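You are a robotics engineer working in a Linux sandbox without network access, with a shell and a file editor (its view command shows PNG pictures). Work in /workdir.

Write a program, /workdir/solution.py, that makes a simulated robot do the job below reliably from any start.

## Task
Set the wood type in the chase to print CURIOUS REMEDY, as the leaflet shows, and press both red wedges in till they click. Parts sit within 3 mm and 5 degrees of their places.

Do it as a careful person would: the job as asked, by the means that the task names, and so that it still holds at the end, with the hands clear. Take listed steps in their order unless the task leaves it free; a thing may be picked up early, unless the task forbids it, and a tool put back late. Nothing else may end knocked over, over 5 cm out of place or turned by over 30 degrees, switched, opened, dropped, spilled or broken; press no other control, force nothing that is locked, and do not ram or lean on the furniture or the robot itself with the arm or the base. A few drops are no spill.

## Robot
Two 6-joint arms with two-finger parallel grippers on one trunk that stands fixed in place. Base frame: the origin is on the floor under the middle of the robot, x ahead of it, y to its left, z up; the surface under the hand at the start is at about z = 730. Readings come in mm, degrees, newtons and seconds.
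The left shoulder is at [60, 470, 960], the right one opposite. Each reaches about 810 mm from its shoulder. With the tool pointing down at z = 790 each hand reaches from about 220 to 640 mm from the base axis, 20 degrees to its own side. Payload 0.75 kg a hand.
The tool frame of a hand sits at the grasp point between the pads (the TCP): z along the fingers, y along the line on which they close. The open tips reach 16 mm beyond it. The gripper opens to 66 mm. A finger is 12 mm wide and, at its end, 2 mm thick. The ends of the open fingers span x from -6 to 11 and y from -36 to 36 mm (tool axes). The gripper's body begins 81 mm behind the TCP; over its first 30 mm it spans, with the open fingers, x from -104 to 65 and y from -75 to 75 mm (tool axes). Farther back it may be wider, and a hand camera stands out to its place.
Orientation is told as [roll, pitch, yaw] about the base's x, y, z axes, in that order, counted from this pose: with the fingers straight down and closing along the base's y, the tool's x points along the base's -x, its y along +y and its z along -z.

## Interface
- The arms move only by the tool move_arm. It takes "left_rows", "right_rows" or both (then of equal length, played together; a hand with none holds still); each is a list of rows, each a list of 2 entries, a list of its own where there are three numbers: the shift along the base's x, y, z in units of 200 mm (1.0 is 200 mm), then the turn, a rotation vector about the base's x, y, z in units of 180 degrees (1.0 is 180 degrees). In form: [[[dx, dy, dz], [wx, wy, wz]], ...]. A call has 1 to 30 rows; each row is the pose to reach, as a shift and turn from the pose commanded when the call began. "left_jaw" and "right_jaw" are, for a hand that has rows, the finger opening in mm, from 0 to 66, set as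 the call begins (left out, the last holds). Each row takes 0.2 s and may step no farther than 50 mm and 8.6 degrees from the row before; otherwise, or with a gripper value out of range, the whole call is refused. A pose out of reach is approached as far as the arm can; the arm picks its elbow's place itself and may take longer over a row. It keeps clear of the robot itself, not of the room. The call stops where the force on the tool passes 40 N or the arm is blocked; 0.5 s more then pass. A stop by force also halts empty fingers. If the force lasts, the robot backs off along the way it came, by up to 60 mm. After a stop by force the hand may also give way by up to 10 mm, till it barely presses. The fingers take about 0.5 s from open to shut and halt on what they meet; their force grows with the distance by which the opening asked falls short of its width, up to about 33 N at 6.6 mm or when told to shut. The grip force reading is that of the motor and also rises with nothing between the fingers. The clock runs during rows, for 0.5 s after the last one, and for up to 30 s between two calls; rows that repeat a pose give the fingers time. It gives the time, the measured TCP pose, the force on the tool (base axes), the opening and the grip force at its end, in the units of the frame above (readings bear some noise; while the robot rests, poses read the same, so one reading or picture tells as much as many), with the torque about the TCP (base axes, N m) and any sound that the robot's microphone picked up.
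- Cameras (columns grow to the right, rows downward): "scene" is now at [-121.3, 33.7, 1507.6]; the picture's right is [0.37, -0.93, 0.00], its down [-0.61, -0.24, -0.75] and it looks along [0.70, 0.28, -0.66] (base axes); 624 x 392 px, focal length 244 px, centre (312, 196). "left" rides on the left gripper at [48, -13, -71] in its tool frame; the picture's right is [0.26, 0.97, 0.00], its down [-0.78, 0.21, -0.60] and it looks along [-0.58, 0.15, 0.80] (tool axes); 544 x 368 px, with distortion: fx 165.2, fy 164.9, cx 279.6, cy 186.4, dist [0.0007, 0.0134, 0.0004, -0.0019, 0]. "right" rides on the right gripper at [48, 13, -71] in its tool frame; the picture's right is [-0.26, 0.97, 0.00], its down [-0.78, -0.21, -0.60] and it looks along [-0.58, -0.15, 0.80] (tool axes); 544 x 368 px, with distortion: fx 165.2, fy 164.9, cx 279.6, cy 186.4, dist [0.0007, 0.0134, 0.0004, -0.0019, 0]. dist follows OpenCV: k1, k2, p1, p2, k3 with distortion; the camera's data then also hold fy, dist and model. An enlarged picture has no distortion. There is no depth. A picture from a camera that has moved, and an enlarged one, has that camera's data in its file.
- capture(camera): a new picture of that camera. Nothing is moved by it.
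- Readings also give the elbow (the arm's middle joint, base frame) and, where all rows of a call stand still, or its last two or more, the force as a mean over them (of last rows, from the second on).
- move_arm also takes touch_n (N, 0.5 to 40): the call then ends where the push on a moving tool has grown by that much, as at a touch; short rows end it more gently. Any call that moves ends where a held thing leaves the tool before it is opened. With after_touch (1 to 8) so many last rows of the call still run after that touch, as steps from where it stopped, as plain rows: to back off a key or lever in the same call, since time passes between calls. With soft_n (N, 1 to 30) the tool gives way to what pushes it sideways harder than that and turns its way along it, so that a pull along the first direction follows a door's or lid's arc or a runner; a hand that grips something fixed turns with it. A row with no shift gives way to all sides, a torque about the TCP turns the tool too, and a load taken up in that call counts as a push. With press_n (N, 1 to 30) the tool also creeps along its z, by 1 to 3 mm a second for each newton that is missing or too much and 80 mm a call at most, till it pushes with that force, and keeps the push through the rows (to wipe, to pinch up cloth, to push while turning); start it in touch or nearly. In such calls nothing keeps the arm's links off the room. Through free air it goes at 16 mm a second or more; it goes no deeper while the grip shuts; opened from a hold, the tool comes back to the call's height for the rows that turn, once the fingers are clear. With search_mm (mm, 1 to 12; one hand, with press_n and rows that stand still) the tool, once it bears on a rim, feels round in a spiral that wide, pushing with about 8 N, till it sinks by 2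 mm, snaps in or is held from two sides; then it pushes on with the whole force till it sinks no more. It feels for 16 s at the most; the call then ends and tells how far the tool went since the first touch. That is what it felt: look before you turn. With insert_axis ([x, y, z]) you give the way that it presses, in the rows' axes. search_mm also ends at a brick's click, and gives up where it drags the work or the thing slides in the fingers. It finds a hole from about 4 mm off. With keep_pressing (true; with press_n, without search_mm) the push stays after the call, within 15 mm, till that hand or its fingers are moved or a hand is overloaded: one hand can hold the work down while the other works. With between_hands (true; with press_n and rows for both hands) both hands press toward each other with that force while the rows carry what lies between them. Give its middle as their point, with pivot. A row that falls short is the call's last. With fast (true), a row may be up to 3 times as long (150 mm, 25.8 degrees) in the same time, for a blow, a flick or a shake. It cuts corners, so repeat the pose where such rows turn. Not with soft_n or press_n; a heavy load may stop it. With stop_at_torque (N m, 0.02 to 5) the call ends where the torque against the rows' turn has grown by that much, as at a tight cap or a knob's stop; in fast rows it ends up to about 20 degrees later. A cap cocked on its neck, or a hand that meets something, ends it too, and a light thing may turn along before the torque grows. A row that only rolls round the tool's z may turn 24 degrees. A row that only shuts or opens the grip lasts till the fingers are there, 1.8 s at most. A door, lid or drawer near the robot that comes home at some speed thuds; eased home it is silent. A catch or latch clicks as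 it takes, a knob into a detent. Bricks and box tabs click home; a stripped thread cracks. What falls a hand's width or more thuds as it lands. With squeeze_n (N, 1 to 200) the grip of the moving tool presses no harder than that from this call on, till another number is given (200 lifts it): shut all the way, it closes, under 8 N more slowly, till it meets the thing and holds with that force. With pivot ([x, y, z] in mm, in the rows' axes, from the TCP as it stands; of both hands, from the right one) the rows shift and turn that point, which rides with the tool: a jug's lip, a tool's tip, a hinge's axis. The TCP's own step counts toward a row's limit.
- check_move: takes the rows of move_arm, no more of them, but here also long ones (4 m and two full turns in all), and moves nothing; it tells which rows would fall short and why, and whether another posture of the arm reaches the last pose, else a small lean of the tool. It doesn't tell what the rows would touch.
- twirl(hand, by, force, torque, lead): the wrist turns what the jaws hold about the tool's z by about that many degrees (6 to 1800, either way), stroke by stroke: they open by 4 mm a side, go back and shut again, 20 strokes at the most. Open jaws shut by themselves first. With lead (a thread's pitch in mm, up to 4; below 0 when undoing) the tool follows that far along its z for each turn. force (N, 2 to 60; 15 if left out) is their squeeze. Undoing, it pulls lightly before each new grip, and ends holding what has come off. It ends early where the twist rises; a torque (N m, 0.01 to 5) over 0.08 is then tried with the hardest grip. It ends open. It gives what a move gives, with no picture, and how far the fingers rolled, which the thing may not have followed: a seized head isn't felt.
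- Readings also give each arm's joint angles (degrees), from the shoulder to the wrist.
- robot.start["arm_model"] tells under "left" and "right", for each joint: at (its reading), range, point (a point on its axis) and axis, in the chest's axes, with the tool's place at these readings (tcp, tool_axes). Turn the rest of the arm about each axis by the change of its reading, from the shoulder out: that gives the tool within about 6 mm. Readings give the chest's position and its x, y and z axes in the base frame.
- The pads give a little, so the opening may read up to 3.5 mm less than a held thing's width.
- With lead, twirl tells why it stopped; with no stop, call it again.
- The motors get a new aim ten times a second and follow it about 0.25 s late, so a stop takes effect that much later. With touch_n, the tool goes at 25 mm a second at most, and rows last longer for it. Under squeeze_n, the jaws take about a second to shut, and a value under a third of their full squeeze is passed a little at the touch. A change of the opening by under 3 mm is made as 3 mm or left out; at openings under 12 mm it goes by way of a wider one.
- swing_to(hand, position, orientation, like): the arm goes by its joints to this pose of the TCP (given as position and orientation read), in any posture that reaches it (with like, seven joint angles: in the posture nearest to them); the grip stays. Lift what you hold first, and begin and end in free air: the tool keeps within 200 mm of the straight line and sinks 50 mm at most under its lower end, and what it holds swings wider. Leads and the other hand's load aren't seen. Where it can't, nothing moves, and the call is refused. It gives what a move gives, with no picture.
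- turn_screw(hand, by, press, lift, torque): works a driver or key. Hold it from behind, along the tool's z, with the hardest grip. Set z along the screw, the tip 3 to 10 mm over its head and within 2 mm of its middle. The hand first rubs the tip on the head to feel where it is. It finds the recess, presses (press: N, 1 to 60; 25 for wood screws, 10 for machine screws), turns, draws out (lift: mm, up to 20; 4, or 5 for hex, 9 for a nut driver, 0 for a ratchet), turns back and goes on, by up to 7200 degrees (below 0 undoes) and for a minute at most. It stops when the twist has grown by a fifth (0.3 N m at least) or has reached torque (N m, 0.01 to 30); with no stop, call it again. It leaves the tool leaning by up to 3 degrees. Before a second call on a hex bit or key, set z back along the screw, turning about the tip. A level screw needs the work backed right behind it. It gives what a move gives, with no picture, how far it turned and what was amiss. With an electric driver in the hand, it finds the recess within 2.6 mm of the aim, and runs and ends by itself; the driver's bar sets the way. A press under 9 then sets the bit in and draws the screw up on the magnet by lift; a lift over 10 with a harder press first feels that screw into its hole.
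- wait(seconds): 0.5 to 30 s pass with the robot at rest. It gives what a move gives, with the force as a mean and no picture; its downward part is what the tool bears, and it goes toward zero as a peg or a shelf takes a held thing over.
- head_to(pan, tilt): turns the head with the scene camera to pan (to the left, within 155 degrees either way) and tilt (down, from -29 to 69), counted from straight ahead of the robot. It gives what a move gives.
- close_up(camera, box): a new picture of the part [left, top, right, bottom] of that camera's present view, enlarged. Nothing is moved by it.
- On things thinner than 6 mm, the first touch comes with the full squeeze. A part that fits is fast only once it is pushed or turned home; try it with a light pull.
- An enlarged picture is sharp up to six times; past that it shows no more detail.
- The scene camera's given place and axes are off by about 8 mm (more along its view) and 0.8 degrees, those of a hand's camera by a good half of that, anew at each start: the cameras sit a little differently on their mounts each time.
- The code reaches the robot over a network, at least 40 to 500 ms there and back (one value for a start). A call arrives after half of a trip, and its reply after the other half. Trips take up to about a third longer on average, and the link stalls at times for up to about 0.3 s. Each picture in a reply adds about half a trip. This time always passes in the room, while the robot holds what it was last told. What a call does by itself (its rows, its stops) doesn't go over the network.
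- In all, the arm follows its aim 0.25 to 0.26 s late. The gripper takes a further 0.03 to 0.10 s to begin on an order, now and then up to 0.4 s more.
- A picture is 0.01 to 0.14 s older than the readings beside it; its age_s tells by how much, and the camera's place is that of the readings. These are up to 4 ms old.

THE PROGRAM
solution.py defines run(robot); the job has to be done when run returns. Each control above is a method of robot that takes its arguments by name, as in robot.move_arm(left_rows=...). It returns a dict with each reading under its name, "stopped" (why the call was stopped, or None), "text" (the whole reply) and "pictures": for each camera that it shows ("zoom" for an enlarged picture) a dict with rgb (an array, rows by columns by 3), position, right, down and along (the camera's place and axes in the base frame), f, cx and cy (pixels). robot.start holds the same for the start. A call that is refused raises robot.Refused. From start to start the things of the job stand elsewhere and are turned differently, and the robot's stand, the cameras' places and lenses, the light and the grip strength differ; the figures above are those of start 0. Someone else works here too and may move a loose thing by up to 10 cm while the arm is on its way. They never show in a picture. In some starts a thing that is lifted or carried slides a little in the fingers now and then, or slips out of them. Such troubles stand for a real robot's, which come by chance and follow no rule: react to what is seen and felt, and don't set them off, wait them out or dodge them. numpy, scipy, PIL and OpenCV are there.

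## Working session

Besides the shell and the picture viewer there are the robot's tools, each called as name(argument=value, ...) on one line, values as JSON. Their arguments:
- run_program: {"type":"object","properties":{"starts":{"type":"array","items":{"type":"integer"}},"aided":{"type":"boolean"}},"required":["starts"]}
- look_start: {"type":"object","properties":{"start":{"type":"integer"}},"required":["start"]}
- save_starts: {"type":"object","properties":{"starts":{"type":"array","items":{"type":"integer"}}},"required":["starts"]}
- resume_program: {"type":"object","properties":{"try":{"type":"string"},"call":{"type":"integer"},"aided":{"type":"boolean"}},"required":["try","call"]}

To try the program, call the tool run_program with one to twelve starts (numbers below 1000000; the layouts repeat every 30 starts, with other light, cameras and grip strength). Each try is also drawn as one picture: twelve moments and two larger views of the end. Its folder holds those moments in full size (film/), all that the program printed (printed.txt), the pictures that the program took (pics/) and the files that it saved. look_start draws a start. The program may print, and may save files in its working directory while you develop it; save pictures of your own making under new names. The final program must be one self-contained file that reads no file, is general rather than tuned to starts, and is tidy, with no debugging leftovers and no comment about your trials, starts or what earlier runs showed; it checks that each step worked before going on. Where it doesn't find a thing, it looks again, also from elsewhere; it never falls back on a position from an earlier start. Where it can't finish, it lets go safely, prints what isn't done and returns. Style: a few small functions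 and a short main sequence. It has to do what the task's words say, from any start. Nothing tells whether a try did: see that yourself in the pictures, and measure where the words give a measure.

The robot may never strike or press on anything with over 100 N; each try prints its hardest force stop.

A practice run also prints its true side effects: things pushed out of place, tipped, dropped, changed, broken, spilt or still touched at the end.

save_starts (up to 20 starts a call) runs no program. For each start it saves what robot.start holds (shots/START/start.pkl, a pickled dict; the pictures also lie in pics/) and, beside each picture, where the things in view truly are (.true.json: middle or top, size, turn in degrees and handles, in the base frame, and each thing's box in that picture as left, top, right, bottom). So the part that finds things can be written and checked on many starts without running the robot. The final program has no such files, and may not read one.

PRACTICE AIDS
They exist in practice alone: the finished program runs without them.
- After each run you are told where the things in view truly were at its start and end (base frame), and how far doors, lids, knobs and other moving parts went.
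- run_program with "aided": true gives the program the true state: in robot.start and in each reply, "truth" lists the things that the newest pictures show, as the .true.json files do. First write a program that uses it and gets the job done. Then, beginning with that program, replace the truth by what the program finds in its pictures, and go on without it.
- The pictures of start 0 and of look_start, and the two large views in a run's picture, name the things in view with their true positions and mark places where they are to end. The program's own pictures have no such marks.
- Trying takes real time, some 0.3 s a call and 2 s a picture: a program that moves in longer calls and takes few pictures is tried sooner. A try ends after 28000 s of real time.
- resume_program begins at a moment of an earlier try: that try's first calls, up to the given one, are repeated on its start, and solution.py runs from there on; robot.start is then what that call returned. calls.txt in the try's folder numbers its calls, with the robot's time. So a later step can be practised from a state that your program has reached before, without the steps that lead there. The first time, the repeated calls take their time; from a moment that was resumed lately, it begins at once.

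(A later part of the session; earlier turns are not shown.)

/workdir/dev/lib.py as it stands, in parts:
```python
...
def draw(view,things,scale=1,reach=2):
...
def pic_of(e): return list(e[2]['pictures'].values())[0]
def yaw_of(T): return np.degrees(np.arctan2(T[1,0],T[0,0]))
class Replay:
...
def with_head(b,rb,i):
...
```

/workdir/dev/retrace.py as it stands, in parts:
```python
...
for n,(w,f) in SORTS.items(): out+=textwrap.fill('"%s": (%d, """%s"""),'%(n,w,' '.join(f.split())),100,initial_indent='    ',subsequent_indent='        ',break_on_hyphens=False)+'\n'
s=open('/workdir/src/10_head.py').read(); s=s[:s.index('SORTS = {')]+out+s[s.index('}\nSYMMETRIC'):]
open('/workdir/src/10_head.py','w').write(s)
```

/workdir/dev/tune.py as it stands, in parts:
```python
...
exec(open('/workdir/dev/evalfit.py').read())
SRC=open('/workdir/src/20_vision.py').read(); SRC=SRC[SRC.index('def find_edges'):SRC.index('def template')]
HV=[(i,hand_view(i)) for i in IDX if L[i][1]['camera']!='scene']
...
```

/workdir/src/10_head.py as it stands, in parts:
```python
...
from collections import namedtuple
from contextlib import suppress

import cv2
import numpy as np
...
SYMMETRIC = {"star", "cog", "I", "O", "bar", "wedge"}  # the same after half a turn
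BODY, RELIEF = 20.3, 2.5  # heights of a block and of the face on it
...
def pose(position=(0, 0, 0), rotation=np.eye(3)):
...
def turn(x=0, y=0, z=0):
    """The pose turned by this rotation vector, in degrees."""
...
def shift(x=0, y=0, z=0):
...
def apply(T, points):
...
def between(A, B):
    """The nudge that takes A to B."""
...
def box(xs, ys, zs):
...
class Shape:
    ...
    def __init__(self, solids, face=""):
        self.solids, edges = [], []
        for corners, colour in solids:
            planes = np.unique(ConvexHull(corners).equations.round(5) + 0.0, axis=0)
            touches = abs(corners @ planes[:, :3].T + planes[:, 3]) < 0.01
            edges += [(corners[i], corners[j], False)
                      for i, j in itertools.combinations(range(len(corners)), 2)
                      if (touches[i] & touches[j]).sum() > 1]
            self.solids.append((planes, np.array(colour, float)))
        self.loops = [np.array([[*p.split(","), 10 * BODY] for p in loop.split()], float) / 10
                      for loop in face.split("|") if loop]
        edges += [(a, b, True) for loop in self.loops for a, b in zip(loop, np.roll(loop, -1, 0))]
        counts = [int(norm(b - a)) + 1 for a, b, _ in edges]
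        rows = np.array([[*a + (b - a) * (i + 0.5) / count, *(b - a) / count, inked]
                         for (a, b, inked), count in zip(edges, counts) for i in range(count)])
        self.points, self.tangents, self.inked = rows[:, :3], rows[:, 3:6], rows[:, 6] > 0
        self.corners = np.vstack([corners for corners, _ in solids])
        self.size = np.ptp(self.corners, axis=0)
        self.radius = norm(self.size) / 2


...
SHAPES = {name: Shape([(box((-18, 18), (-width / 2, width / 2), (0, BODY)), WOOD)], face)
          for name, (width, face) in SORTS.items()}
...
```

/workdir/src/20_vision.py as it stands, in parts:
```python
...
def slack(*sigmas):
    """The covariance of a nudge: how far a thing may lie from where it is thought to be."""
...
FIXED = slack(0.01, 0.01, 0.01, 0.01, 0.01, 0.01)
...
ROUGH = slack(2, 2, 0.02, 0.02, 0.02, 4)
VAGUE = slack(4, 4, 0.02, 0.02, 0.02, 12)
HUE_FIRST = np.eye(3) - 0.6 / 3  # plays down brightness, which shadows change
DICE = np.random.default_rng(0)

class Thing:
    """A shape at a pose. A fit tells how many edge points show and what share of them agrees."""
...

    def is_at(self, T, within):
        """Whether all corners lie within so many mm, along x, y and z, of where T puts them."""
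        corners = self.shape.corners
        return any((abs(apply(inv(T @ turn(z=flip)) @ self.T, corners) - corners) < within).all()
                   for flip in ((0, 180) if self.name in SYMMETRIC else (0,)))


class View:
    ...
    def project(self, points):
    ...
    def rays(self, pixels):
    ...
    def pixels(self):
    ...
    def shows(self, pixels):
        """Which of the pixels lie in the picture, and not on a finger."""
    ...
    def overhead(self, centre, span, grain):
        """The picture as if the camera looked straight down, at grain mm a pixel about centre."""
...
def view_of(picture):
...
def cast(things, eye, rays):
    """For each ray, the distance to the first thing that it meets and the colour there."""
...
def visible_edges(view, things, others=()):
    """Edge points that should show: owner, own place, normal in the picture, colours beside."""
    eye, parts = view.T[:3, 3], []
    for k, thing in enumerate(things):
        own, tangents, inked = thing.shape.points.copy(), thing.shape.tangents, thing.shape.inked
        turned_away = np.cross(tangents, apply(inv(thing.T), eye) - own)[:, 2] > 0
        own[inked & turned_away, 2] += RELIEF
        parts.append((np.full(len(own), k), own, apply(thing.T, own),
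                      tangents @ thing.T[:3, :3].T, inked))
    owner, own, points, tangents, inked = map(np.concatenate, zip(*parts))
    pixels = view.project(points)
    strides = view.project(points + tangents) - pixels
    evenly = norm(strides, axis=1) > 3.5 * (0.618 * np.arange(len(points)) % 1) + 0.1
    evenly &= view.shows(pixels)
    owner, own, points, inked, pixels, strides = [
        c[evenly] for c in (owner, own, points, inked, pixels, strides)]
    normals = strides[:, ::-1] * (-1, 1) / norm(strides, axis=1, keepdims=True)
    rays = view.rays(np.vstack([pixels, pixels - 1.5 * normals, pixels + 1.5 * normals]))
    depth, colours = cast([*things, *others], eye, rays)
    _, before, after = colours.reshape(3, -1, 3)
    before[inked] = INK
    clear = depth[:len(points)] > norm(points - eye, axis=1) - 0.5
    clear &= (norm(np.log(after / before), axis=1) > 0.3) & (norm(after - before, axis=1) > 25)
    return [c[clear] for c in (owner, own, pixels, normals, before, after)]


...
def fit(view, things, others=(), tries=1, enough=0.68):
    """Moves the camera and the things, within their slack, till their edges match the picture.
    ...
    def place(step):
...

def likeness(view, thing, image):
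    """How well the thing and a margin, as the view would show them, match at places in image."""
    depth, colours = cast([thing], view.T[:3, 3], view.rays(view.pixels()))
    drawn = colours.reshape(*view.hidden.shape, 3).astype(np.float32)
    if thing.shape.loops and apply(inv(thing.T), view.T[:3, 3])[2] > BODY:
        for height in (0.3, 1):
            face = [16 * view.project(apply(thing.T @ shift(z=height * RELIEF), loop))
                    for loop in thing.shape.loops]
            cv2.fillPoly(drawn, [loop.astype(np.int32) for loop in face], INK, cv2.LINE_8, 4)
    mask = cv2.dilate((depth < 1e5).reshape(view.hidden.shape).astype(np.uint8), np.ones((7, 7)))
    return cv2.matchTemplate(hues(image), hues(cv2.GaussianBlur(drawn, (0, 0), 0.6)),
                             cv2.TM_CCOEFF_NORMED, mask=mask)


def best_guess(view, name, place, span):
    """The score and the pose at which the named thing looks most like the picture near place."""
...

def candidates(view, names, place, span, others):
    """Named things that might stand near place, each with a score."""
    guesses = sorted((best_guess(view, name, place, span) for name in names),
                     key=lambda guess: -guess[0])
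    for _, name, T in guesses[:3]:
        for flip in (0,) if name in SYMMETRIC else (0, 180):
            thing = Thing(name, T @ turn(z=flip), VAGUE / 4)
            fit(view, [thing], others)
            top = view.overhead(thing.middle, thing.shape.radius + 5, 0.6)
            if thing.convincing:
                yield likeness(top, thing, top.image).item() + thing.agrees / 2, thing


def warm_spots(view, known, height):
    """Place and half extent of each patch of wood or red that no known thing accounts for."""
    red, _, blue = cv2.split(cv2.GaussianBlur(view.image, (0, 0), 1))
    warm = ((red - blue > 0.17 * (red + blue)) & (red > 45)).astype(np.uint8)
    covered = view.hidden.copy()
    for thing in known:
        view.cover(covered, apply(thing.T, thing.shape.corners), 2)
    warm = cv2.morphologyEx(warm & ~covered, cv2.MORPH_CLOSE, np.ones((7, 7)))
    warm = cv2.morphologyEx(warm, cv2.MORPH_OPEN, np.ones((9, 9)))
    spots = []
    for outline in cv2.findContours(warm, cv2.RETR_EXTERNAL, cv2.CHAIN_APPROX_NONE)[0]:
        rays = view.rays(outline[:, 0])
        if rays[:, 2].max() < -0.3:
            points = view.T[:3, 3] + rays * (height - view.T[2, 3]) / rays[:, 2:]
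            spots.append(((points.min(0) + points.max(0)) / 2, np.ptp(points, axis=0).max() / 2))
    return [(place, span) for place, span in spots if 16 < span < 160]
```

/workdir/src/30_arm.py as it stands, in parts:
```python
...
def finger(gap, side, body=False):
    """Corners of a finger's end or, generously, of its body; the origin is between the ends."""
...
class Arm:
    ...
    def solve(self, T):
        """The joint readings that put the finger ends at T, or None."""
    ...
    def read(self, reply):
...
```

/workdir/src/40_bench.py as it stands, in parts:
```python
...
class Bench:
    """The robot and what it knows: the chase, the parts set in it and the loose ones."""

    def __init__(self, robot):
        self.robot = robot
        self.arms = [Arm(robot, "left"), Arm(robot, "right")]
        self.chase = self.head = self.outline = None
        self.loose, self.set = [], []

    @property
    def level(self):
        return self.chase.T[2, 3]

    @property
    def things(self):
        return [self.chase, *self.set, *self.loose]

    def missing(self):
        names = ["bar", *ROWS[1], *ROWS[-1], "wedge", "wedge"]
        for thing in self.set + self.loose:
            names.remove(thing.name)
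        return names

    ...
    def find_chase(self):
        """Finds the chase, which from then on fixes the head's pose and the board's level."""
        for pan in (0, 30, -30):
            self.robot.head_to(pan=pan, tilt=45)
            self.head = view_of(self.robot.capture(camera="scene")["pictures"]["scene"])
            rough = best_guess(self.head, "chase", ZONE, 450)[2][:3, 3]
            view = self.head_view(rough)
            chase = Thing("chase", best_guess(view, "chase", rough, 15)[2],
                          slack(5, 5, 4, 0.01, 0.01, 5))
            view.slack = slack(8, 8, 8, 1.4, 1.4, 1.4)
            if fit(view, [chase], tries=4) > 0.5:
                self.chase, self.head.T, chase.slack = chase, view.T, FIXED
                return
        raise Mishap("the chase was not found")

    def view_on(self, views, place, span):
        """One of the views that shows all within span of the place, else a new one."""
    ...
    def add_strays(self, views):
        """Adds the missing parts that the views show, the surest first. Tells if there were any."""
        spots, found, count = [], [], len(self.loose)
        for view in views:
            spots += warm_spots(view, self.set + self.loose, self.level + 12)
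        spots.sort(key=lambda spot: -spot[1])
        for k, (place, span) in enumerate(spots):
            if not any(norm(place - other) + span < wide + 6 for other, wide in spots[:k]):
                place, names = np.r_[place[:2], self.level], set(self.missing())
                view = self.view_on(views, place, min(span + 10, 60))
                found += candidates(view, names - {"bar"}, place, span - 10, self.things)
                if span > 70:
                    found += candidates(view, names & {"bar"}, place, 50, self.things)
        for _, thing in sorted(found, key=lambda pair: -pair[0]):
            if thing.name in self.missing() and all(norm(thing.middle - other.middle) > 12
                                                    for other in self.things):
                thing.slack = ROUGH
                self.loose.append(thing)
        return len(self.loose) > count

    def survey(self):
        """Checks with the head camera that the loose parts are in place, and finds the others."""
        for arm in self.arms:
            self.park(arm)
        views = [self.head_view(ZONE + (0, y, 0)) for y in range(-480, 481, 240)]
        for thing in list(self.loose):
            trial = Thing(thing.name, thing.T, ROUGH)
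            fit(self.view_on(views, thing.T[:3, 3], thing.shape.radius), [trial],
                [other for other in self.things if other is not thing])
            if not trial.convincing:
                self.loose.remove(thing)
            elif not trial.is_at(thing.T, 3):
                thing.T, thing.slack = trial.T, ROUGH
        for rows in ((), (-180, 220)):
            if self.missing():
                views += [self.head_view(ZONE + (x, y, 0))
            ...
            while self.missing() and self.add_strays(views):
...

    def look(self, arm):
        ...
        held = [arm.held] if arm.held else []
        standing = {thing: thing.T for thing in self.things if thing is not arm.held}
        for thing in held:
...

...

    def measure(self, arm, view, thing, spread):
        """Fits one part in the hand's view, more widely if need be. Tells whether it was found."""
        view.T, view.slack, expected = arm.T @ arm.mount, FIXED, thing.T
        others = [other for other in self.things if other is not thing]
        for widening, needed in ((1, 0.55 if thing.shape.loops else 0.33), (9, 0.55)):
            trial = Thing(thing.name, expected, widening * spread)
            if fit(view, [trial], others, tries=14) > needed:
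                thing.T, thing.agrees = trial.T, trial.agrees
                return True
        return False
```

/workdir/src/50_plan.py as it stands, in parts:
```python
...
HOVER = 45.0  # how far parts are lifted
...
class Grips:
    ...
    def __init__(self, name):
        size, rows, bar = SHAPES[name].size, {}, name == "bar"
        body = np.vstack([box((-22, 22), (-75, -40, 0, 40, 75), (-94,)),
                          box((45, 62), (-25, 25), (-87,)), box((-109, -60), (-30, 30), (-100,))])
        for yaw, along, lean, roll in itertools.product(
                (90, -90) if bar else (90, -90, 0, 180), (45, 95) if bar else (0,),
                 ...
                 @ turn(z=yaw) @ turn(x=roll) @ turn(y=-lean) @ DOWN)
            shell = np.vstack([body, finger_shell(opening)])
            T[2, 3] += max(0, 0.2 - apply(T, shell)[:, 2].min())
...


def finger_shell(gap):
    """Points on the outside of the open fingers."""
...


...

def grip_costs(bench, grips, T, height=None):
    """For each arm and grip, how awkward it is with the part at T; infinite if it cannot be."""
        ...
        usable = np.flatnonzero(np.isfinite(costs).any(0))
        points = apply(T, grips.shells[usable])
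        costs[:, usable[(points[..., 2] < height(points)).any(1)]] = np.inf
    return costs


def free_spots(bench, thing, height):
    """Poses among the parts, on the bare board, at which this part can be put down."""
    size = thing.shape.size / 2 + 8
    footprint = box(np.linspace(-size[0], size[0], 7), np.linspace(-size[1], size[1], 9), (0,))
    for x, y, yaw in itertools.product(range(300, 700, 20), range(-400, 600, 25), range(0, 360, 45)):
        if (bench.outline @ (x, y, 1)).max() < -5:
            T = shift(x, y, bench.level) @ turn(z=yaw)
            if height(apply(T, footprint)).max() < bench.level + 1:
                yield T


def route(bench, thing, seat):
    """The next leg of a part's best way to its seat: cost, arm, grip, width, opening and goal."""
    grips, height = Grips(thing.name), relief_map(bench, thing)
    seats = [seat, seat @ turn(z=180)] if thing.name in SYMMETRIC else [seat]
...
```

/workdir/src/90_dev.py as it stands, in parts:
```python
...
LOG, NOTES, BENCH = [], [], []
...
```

```bash
cd /workdir && python3 - <<'E'
p='src/20_vision.py'; s=open(p).read()
s=s.replace('''VAGUE = slack(4, 4, 0.02, 0.02, 0.02, 12)
''','''VAGUE = slack(4, 4, 0.02, 0.02, 0.02, 12)
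TOSSED = slack(4, 4, 4, 15, 15, 10)
''')
s=s.replace('''    evenly &= view.shows(pixels)
''','''    slanted = inked & (eye[2] - points[:, 2] < 0.45 * norm(eye - points, axis=1))
    evenly &= view.shows(pixels) & ~slanted
''')
a=s.index('    @property\n    def convincing'); b=s.index('    def is_at')
s=s[:a]+s[b:]
s=s.replace('''def likeness(view, thing, image):''','''def likeness(view, thing, image, others=()):''')
s=s.replace('''    depth, colours = cast([thing], view.T[:3, 3], view.rays(view.pixels()))
    drawn = colours.reshape(*view.hidden.shape, 3).astype(np.float32)
''','''    eye, rays = view.T[:3, 3], view.rays(view.pixels())
    depth, colours = cast([thing], eye, rays)
    colours = cast([thing, *others], eye, rays)[1] if others else colours
    drawn = colours.reshape(*view.hidden.shape, 3).astype(np.float32)
''')
s=s.replace("apply(inv(thing.T), view.T[:3, 3])[2] > BODY","apply(inv(thing.T), eye)[2] > BODY")
a=s.index('def candidates'); b=s.index('def warm_spots')
s=s[:a]+'''def rate(view, thing, others, tries=1):
    """Fits the thing and scores it: over SURE if it is there."""
    fit(view, [thing], others, tries)
    top = view.overhead(thing.middle, thing.shape.radius + 5, max(0.6, thing.shape.radius / 100))
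    return likeness(top, thing, top.image, others).item() + thing.agrees / 2


def relief_map(things, level, margin):
    """A function that gives the height of whatever stands within the margin of some points."""
    heights = np.full((1200, 2000), level, np.float32)
    solids = [apply(thing.T, corners) + (0, 1000, RELIEF * bool(thing.shape.loops))
              for thing in things for corners in thing.shape.solid_corners]
    for corners in sorted(solids, key=lambda corners: corners[:, 2].max()):
        outline = cv2.convexHull(corners[:, 1::-1].round().astype(np.int32))
        cv2.fillConvexPoly(heights, outline, corners[:, 2].max())
    heights = cv2.dilate(heights, np.ones((2 * margin + 1,) * 2))
    return lambda points: heights[(points[..., 0] + 0.5).astype(int).clip(0, 1199),
                                  (points[..., 1] + 1000.5).astype(int).clip(0, 1999)]


def footprint(shape, margin):
    x, y, _ = shape.size / 2 + margin
    return box(np.linspace(-x, x, 7), np.linspace(-y, y, 7 + int(y / 5)), (0,))


def candidates(view, names, place, span, others):
    """Named things that might lie near place, on the board or on the others, with their scores."""
    guesses = sorted((best_guess(view, name, place, span) for name in names),
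                     key=lambda guess: -guess[0])
    height, sight = relief_map(others, place[2], 0), view.T[:3, 3] - place
    for _, name, T in guesses[:3]:
        while height(apply(T, footprint(SHAPES[name], -3))).max() > T[2, 3] + 1:
            T = pose(2 * sight / sight[2]) @ T
        raised = T[2, 3] > place[2] + 1
        for flip in (0,) if name in SYMMETRIC else (0, 180):
            thing = Thing(name, T @ turn(z=flip), TOSSED if raised else ROUGH)
            yield rate(view, thing, others, 12 if raised else 1), thing


'''+s[b:]
s=s.replace('''DICE = ''','''SURE = 0.95
DICE = ''')
open(p,'w').write(s)

p='src/10_head.py'; s=open(p).read()
s=s.replace('''        self.corners = np.vstack([corners for corners, _ in solids])
''','''        self.solid_corners = [corners for corners, _ in solids]
        self.corners = np.vstack(self.solid_corners)
''')
open(p,'w').write(s)

p='src/40_bench.py'; s=open(p).read()
s=s.replace("if fit(view, [chase], tries=4) > 0.5:","if fit(view, [chase], (), 20, 0.85) > 0.55:")
s=s.replace('''        for _, thing in sorted(found, key=lambda pair: -pair[0]):
            if thing.name in self.missing() and all(norm(thing.middle - other.middle) > 12
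                                                    for other in self.things):
                thing.slack = ROUGH
                self.loose.append(thing)
''','''        for score, thing in sorted(found, key=lambda pair: -pair[0]):
            apart = all(norm(thing.middle - other.middle) > 12 for other in self.set + self.loose)
            if score > SURE and apart and thing.name in self.missing():
                self.loose.append(thing)
''')
s=s.replace('''            fit(self.view_on(views, thing.T[:3, 3], thing.shape.radius), [trial],
                [other for other in self.things if other is not thing])
            if not trial.convincing:
''','''            view = self.view_on(views, thing.T[:3, 3], thing.shape.radius)
            if rate(view, trial, self.besides(thing)) < SURE:
''')
s=s.replace('''    def missing(self):''','''    def besides(self, thing):
        return [other for other in self.things if other is not thing]

    def missing(self):''')
s=s.replace("for thing in self.things if thing is not arm.held}","for thing in self.besides(arm.held)}")
a=s.index('    def measure')
s=s[:a]+'''    def measure(self, arm, view, thing, spread):
        """Fits one part in the hand's view, more widely if need be. Tells whether it was found."""
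        view.T, view.slack = arm.T @ arm.mount, FIXED
        best, wide = Thing(thing.name, thing.T, spread), Thing(thing.name, thing.T, 9 * spread)
        if fit(view, [best], self.besides(thing), tries=8) < 0.6:
            if fit(view, [wide], self.besides(thing), tries=20) > best.agrees + 0.15:
                best = wide
        thing.agrees = best.agrees
        if best.agrees > 0.3:
            thing.T = best.T
        return best.agrees > 0.3


'''
open(p,'w').write(s)

p='src/50_plan.py'; s=open(p).read()
s=s.replace('''        body = np.vstack([box((-22, 22), (-75, -40, 0, 40, 75), (-94,)),
                          box((45, 62), (-25, 25), (-87,)), box((-109, -60), (-30, 30), (-100,))])
''','')
s=s.replace("shell = np.vstack([body, finger_shell(opening)])","shell = hand_shell(opening)")
a=s.index('def finger_shell'); b=s.index('def grip_costs')
s=s[:a]+'''@cache
def hand_shell(gap):
    """Points on the outside of the open fingers and on the underside of the hand."""
    ends = np.array([finger(gap, side).reshape(2, 4, 3) for side in (-1, 1)])
    fingers = [(1 - s) * ends[:, 0] + s * ends[:, 1] for s in (0, 0.15, 0.3, 0.5, 1)]
    return np.vstack([np.reshape(fingers, (-1, 3)), box((-22, 22), range(-75, 76, 30), (-94,)),
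                      box((45, 62), (-25, 25), (-87,)), box((-109, -60), (-30, 30), (-100,))])


def bumps(points, height, level):
    """For each set of points, whether any is under the board or too close over a thing."""
    tops = height(points)
    return (points[..., 2] < tops + 2 * (tops > level + 1)).any(-1)


'''+s[b:]
s=s.replace('''        points = apply(T, grips.shells[usable])
        costs[:, usable[(points[..., 2] < height(points)).any(1)]] = np.inf
''','''        costs[:, usable[bumps(apply(T, grips.shells[usable]), height, bench.level)]] = np.inf
''')
s=s.replace('''    size = thing.shape.size / 2 + 8
    footprint = box(np.linspace(-size[0], size[0], 7), np.linspace(-size[1], size[1], 9), (0,))
    for x, y, yaw in itertools.product(range(300, 700, 20), range(-400, 600, 25), range(0, 360, 45)):
''','''    outline = footprint(thing.shape, 8)
    for x, y, yaw in itertools.product(range(300, 700, 20), range(-400, 600, 25), range(0, 360, 45)):
''')
s=s.replace("height(apply(T, footprint))","height(apply(T, outline))")
s=s.replace("relief_map(bench, thing)","relief_map(bench.besides(thing), bench.level, 4)")
s+='''def spots_at_hand(bench, arm):
    """The free spots at which the arm can put down the part that it holds, the nearest first."""
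    here, height = arm.T @ inv(arm.grip), relief_map(bench.besides(arm.held), bench.level, 4)
    spots = sorted(free_spots(bench, arm.held, height), key=lambda T: norm(between(here, T)))
    for T in spots:
        hand = apply(shift(z=3) @ T @ arm.grip, hand_shell(round(arm.gap) + 13))
        if not bumps(hand, height, bench.level) and all(
                arm.solve(shift(z=z) @ T @ arm.grip) is not None for z in (-1, HOVER)):
            yield T


'''
open(p,'w').write(s)
p='src/10_head.py'; s=open(p).read()
s=s.replace("from contextlib import suppress\n","from contextlib import suppress\nfrom functools import cache\n")
open(p,'w').write(s)
E
cat > dev/false.py <<'E'
exec(open('/workdir/dev/lib.py').read())
runs=['runs/022_start%d'%s for s in (7,8,12,15,16,17,18,19,20,21)]
for run in runs[int(sys.argv[1])::2]:
    rb=Replay(run); b=Bench(rb); with_head(b,rb,0); F=[]
    _c=candidates
    def candidates(*a):
        o=list(_c(*a)); F.extend(o); return o
    b.survey(); candidates=_c
    good=[(s,t) for s,t in F if t in b.loose]; bad=[(s,t) for s,t in F if min(norm(t.middle-u.middle) for u in b.loose)>15]
    f=lambda L:[('%s %.2f'%(t.name,s),*t.T[:3,3].round().astype(int).tolist()) for s,t in L]
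    print(run,'chase %.2f'%b.chase.agrees,b.missing(),f(sorted(good,key=lambda x:x[0])[:2]),'false',f(sorted(bad,key=lambda x:-x[0])[:2]),flush=True)
E
export OMP_NUM_THREADS=1 OPENBLAS_NUM_THREADS=1; (python3 dev/false.py 0 > /tmp/i0 2>&1 & python3 dev/false.py 1 > /tmp/i1 2>&1; wait); cat /tmp/i0 /tmp/i1
```

```text
runs/022_start7 chase 0.89 [] [('E 1.12', 539, -106, 742), ('bar 1.17', 634, 206, 742)] false [('wedge 0.75', 629, 113, 742), ('cog 0.54', 431, 87, 758)]
runs/022_start12 chase 0.83 [] [('I 1.16', 611, 431, 742), ('O 1.17', 533, 496, 742)] false [('wedge 0.77', 625, 101, 742), ('wedge 0.57', 508, 285, 758)]
runs/022_start16 chase 0.90 [] [('E 1.16', 529, -106, 742), ('bar 1.18', 626, 205, 742)] false [('wedge 0.77', 621, 112, 742), ('I 0.53', 626, 113, 742)]
runs/022_start18 chase 0.84 [] [('E 1.12', 537, -130, 740), ('bar 1.17', 635, 181, 740)] false [('wedge 0.69', 631, 88, 740), ('I 0.53', 634, 89, 740)]
runs/022_start20 chase 0.82 [] [('E 1.10', 525, -125, 741), ('bar 1.17', 622, 187, 741)] false [('wedge 0.75', 618, 93, 741), ('star 0.52', 615, 94, 741)]
runs/022_start8 chase 0.82 [] [('E 1.15', 546, -102, 739), ('Y 1.16', 467, -103, 739)] false [('wedge 0.80', 634, 118, 739), ('star 0.52', 633, 118, 739)]
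runs/022_start15 chase 0.90 [] [('E 1.09', 527, -106, 740), ('Y 1.16', 449, -107, 740)] false [('wedge 0.76', 615, 113, 740), ('star 0.55', 623, 115, 740)]
runs/022_start17 chase 0.83 [] [('E 1.16', 535, -116, 743), ('I 1.20', 609, 434, 743)] false [('wedge 0.67', 625, 101, 743), ('star 0.53', 623, 104, 743)]
runs/022_start19 chase 0.84 [] [('E 1.13', 538, -111, 739), ('wedge 1.13', 616, 501, 739)] false [('wedge 0.77', 629, 108, 739), ('star 0.52', 626, 109, 739)]
runs/022_start21 chase 0.73 [] [('E 1.02', 527, -111, 743), ('R 1.05', 526, -46, 743)] false [('wedge 0.68', 615, 106, 743), ('star 0.54', 622, 107, 743)]
```

```bash
cd /workdir && sed -i 's/^SURE = 0.95/SURE = 0.92  # a score that only a thing which is really there reaches/' src/20_vision.py && cat > /tmp/t8.py <<'E'
exec(open('/workdir/dev/lib.py').read())
rb=Replay('runs/022_start21'); b=Bench(rb); with_head(b,rb,0); v=view_of(pic_of(rb.LOG[11])); v.T=b.head.T
print(b.chase.T[:3,3],yaw_of(b.chase.T),between(view_of(pic_of(rb.LOG[11])).T,v.T))
a=draw(v,[b.chase],2); u=(2*v.project(b.chase.middle)).astype(int); a=a[u[1]-170:u[1]+170,u[0]-400:u[0]+400]
cv2.imwrite('/tmp/m.png',np.vstack([a,cv2.resize(v.image[...,::-1],None,fx=2,fy=2,interpolation=cv2.INTER_CUBIC)[u[1]-170:u[1]+170,u[0]-400:u[0]+400]]))
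E
python3 /tmp/t8.py
```

```text
[487.59 188.35 743.37] 1.2294585014899169 [-10.51   2.62 -13.48  -1.05  -2.56   0.93][ WARN:0@11.366] global loadsave.cpp:1063 imwrite_ Unsupported depth image for selected encoder is fallbacked to CV_8U.
```

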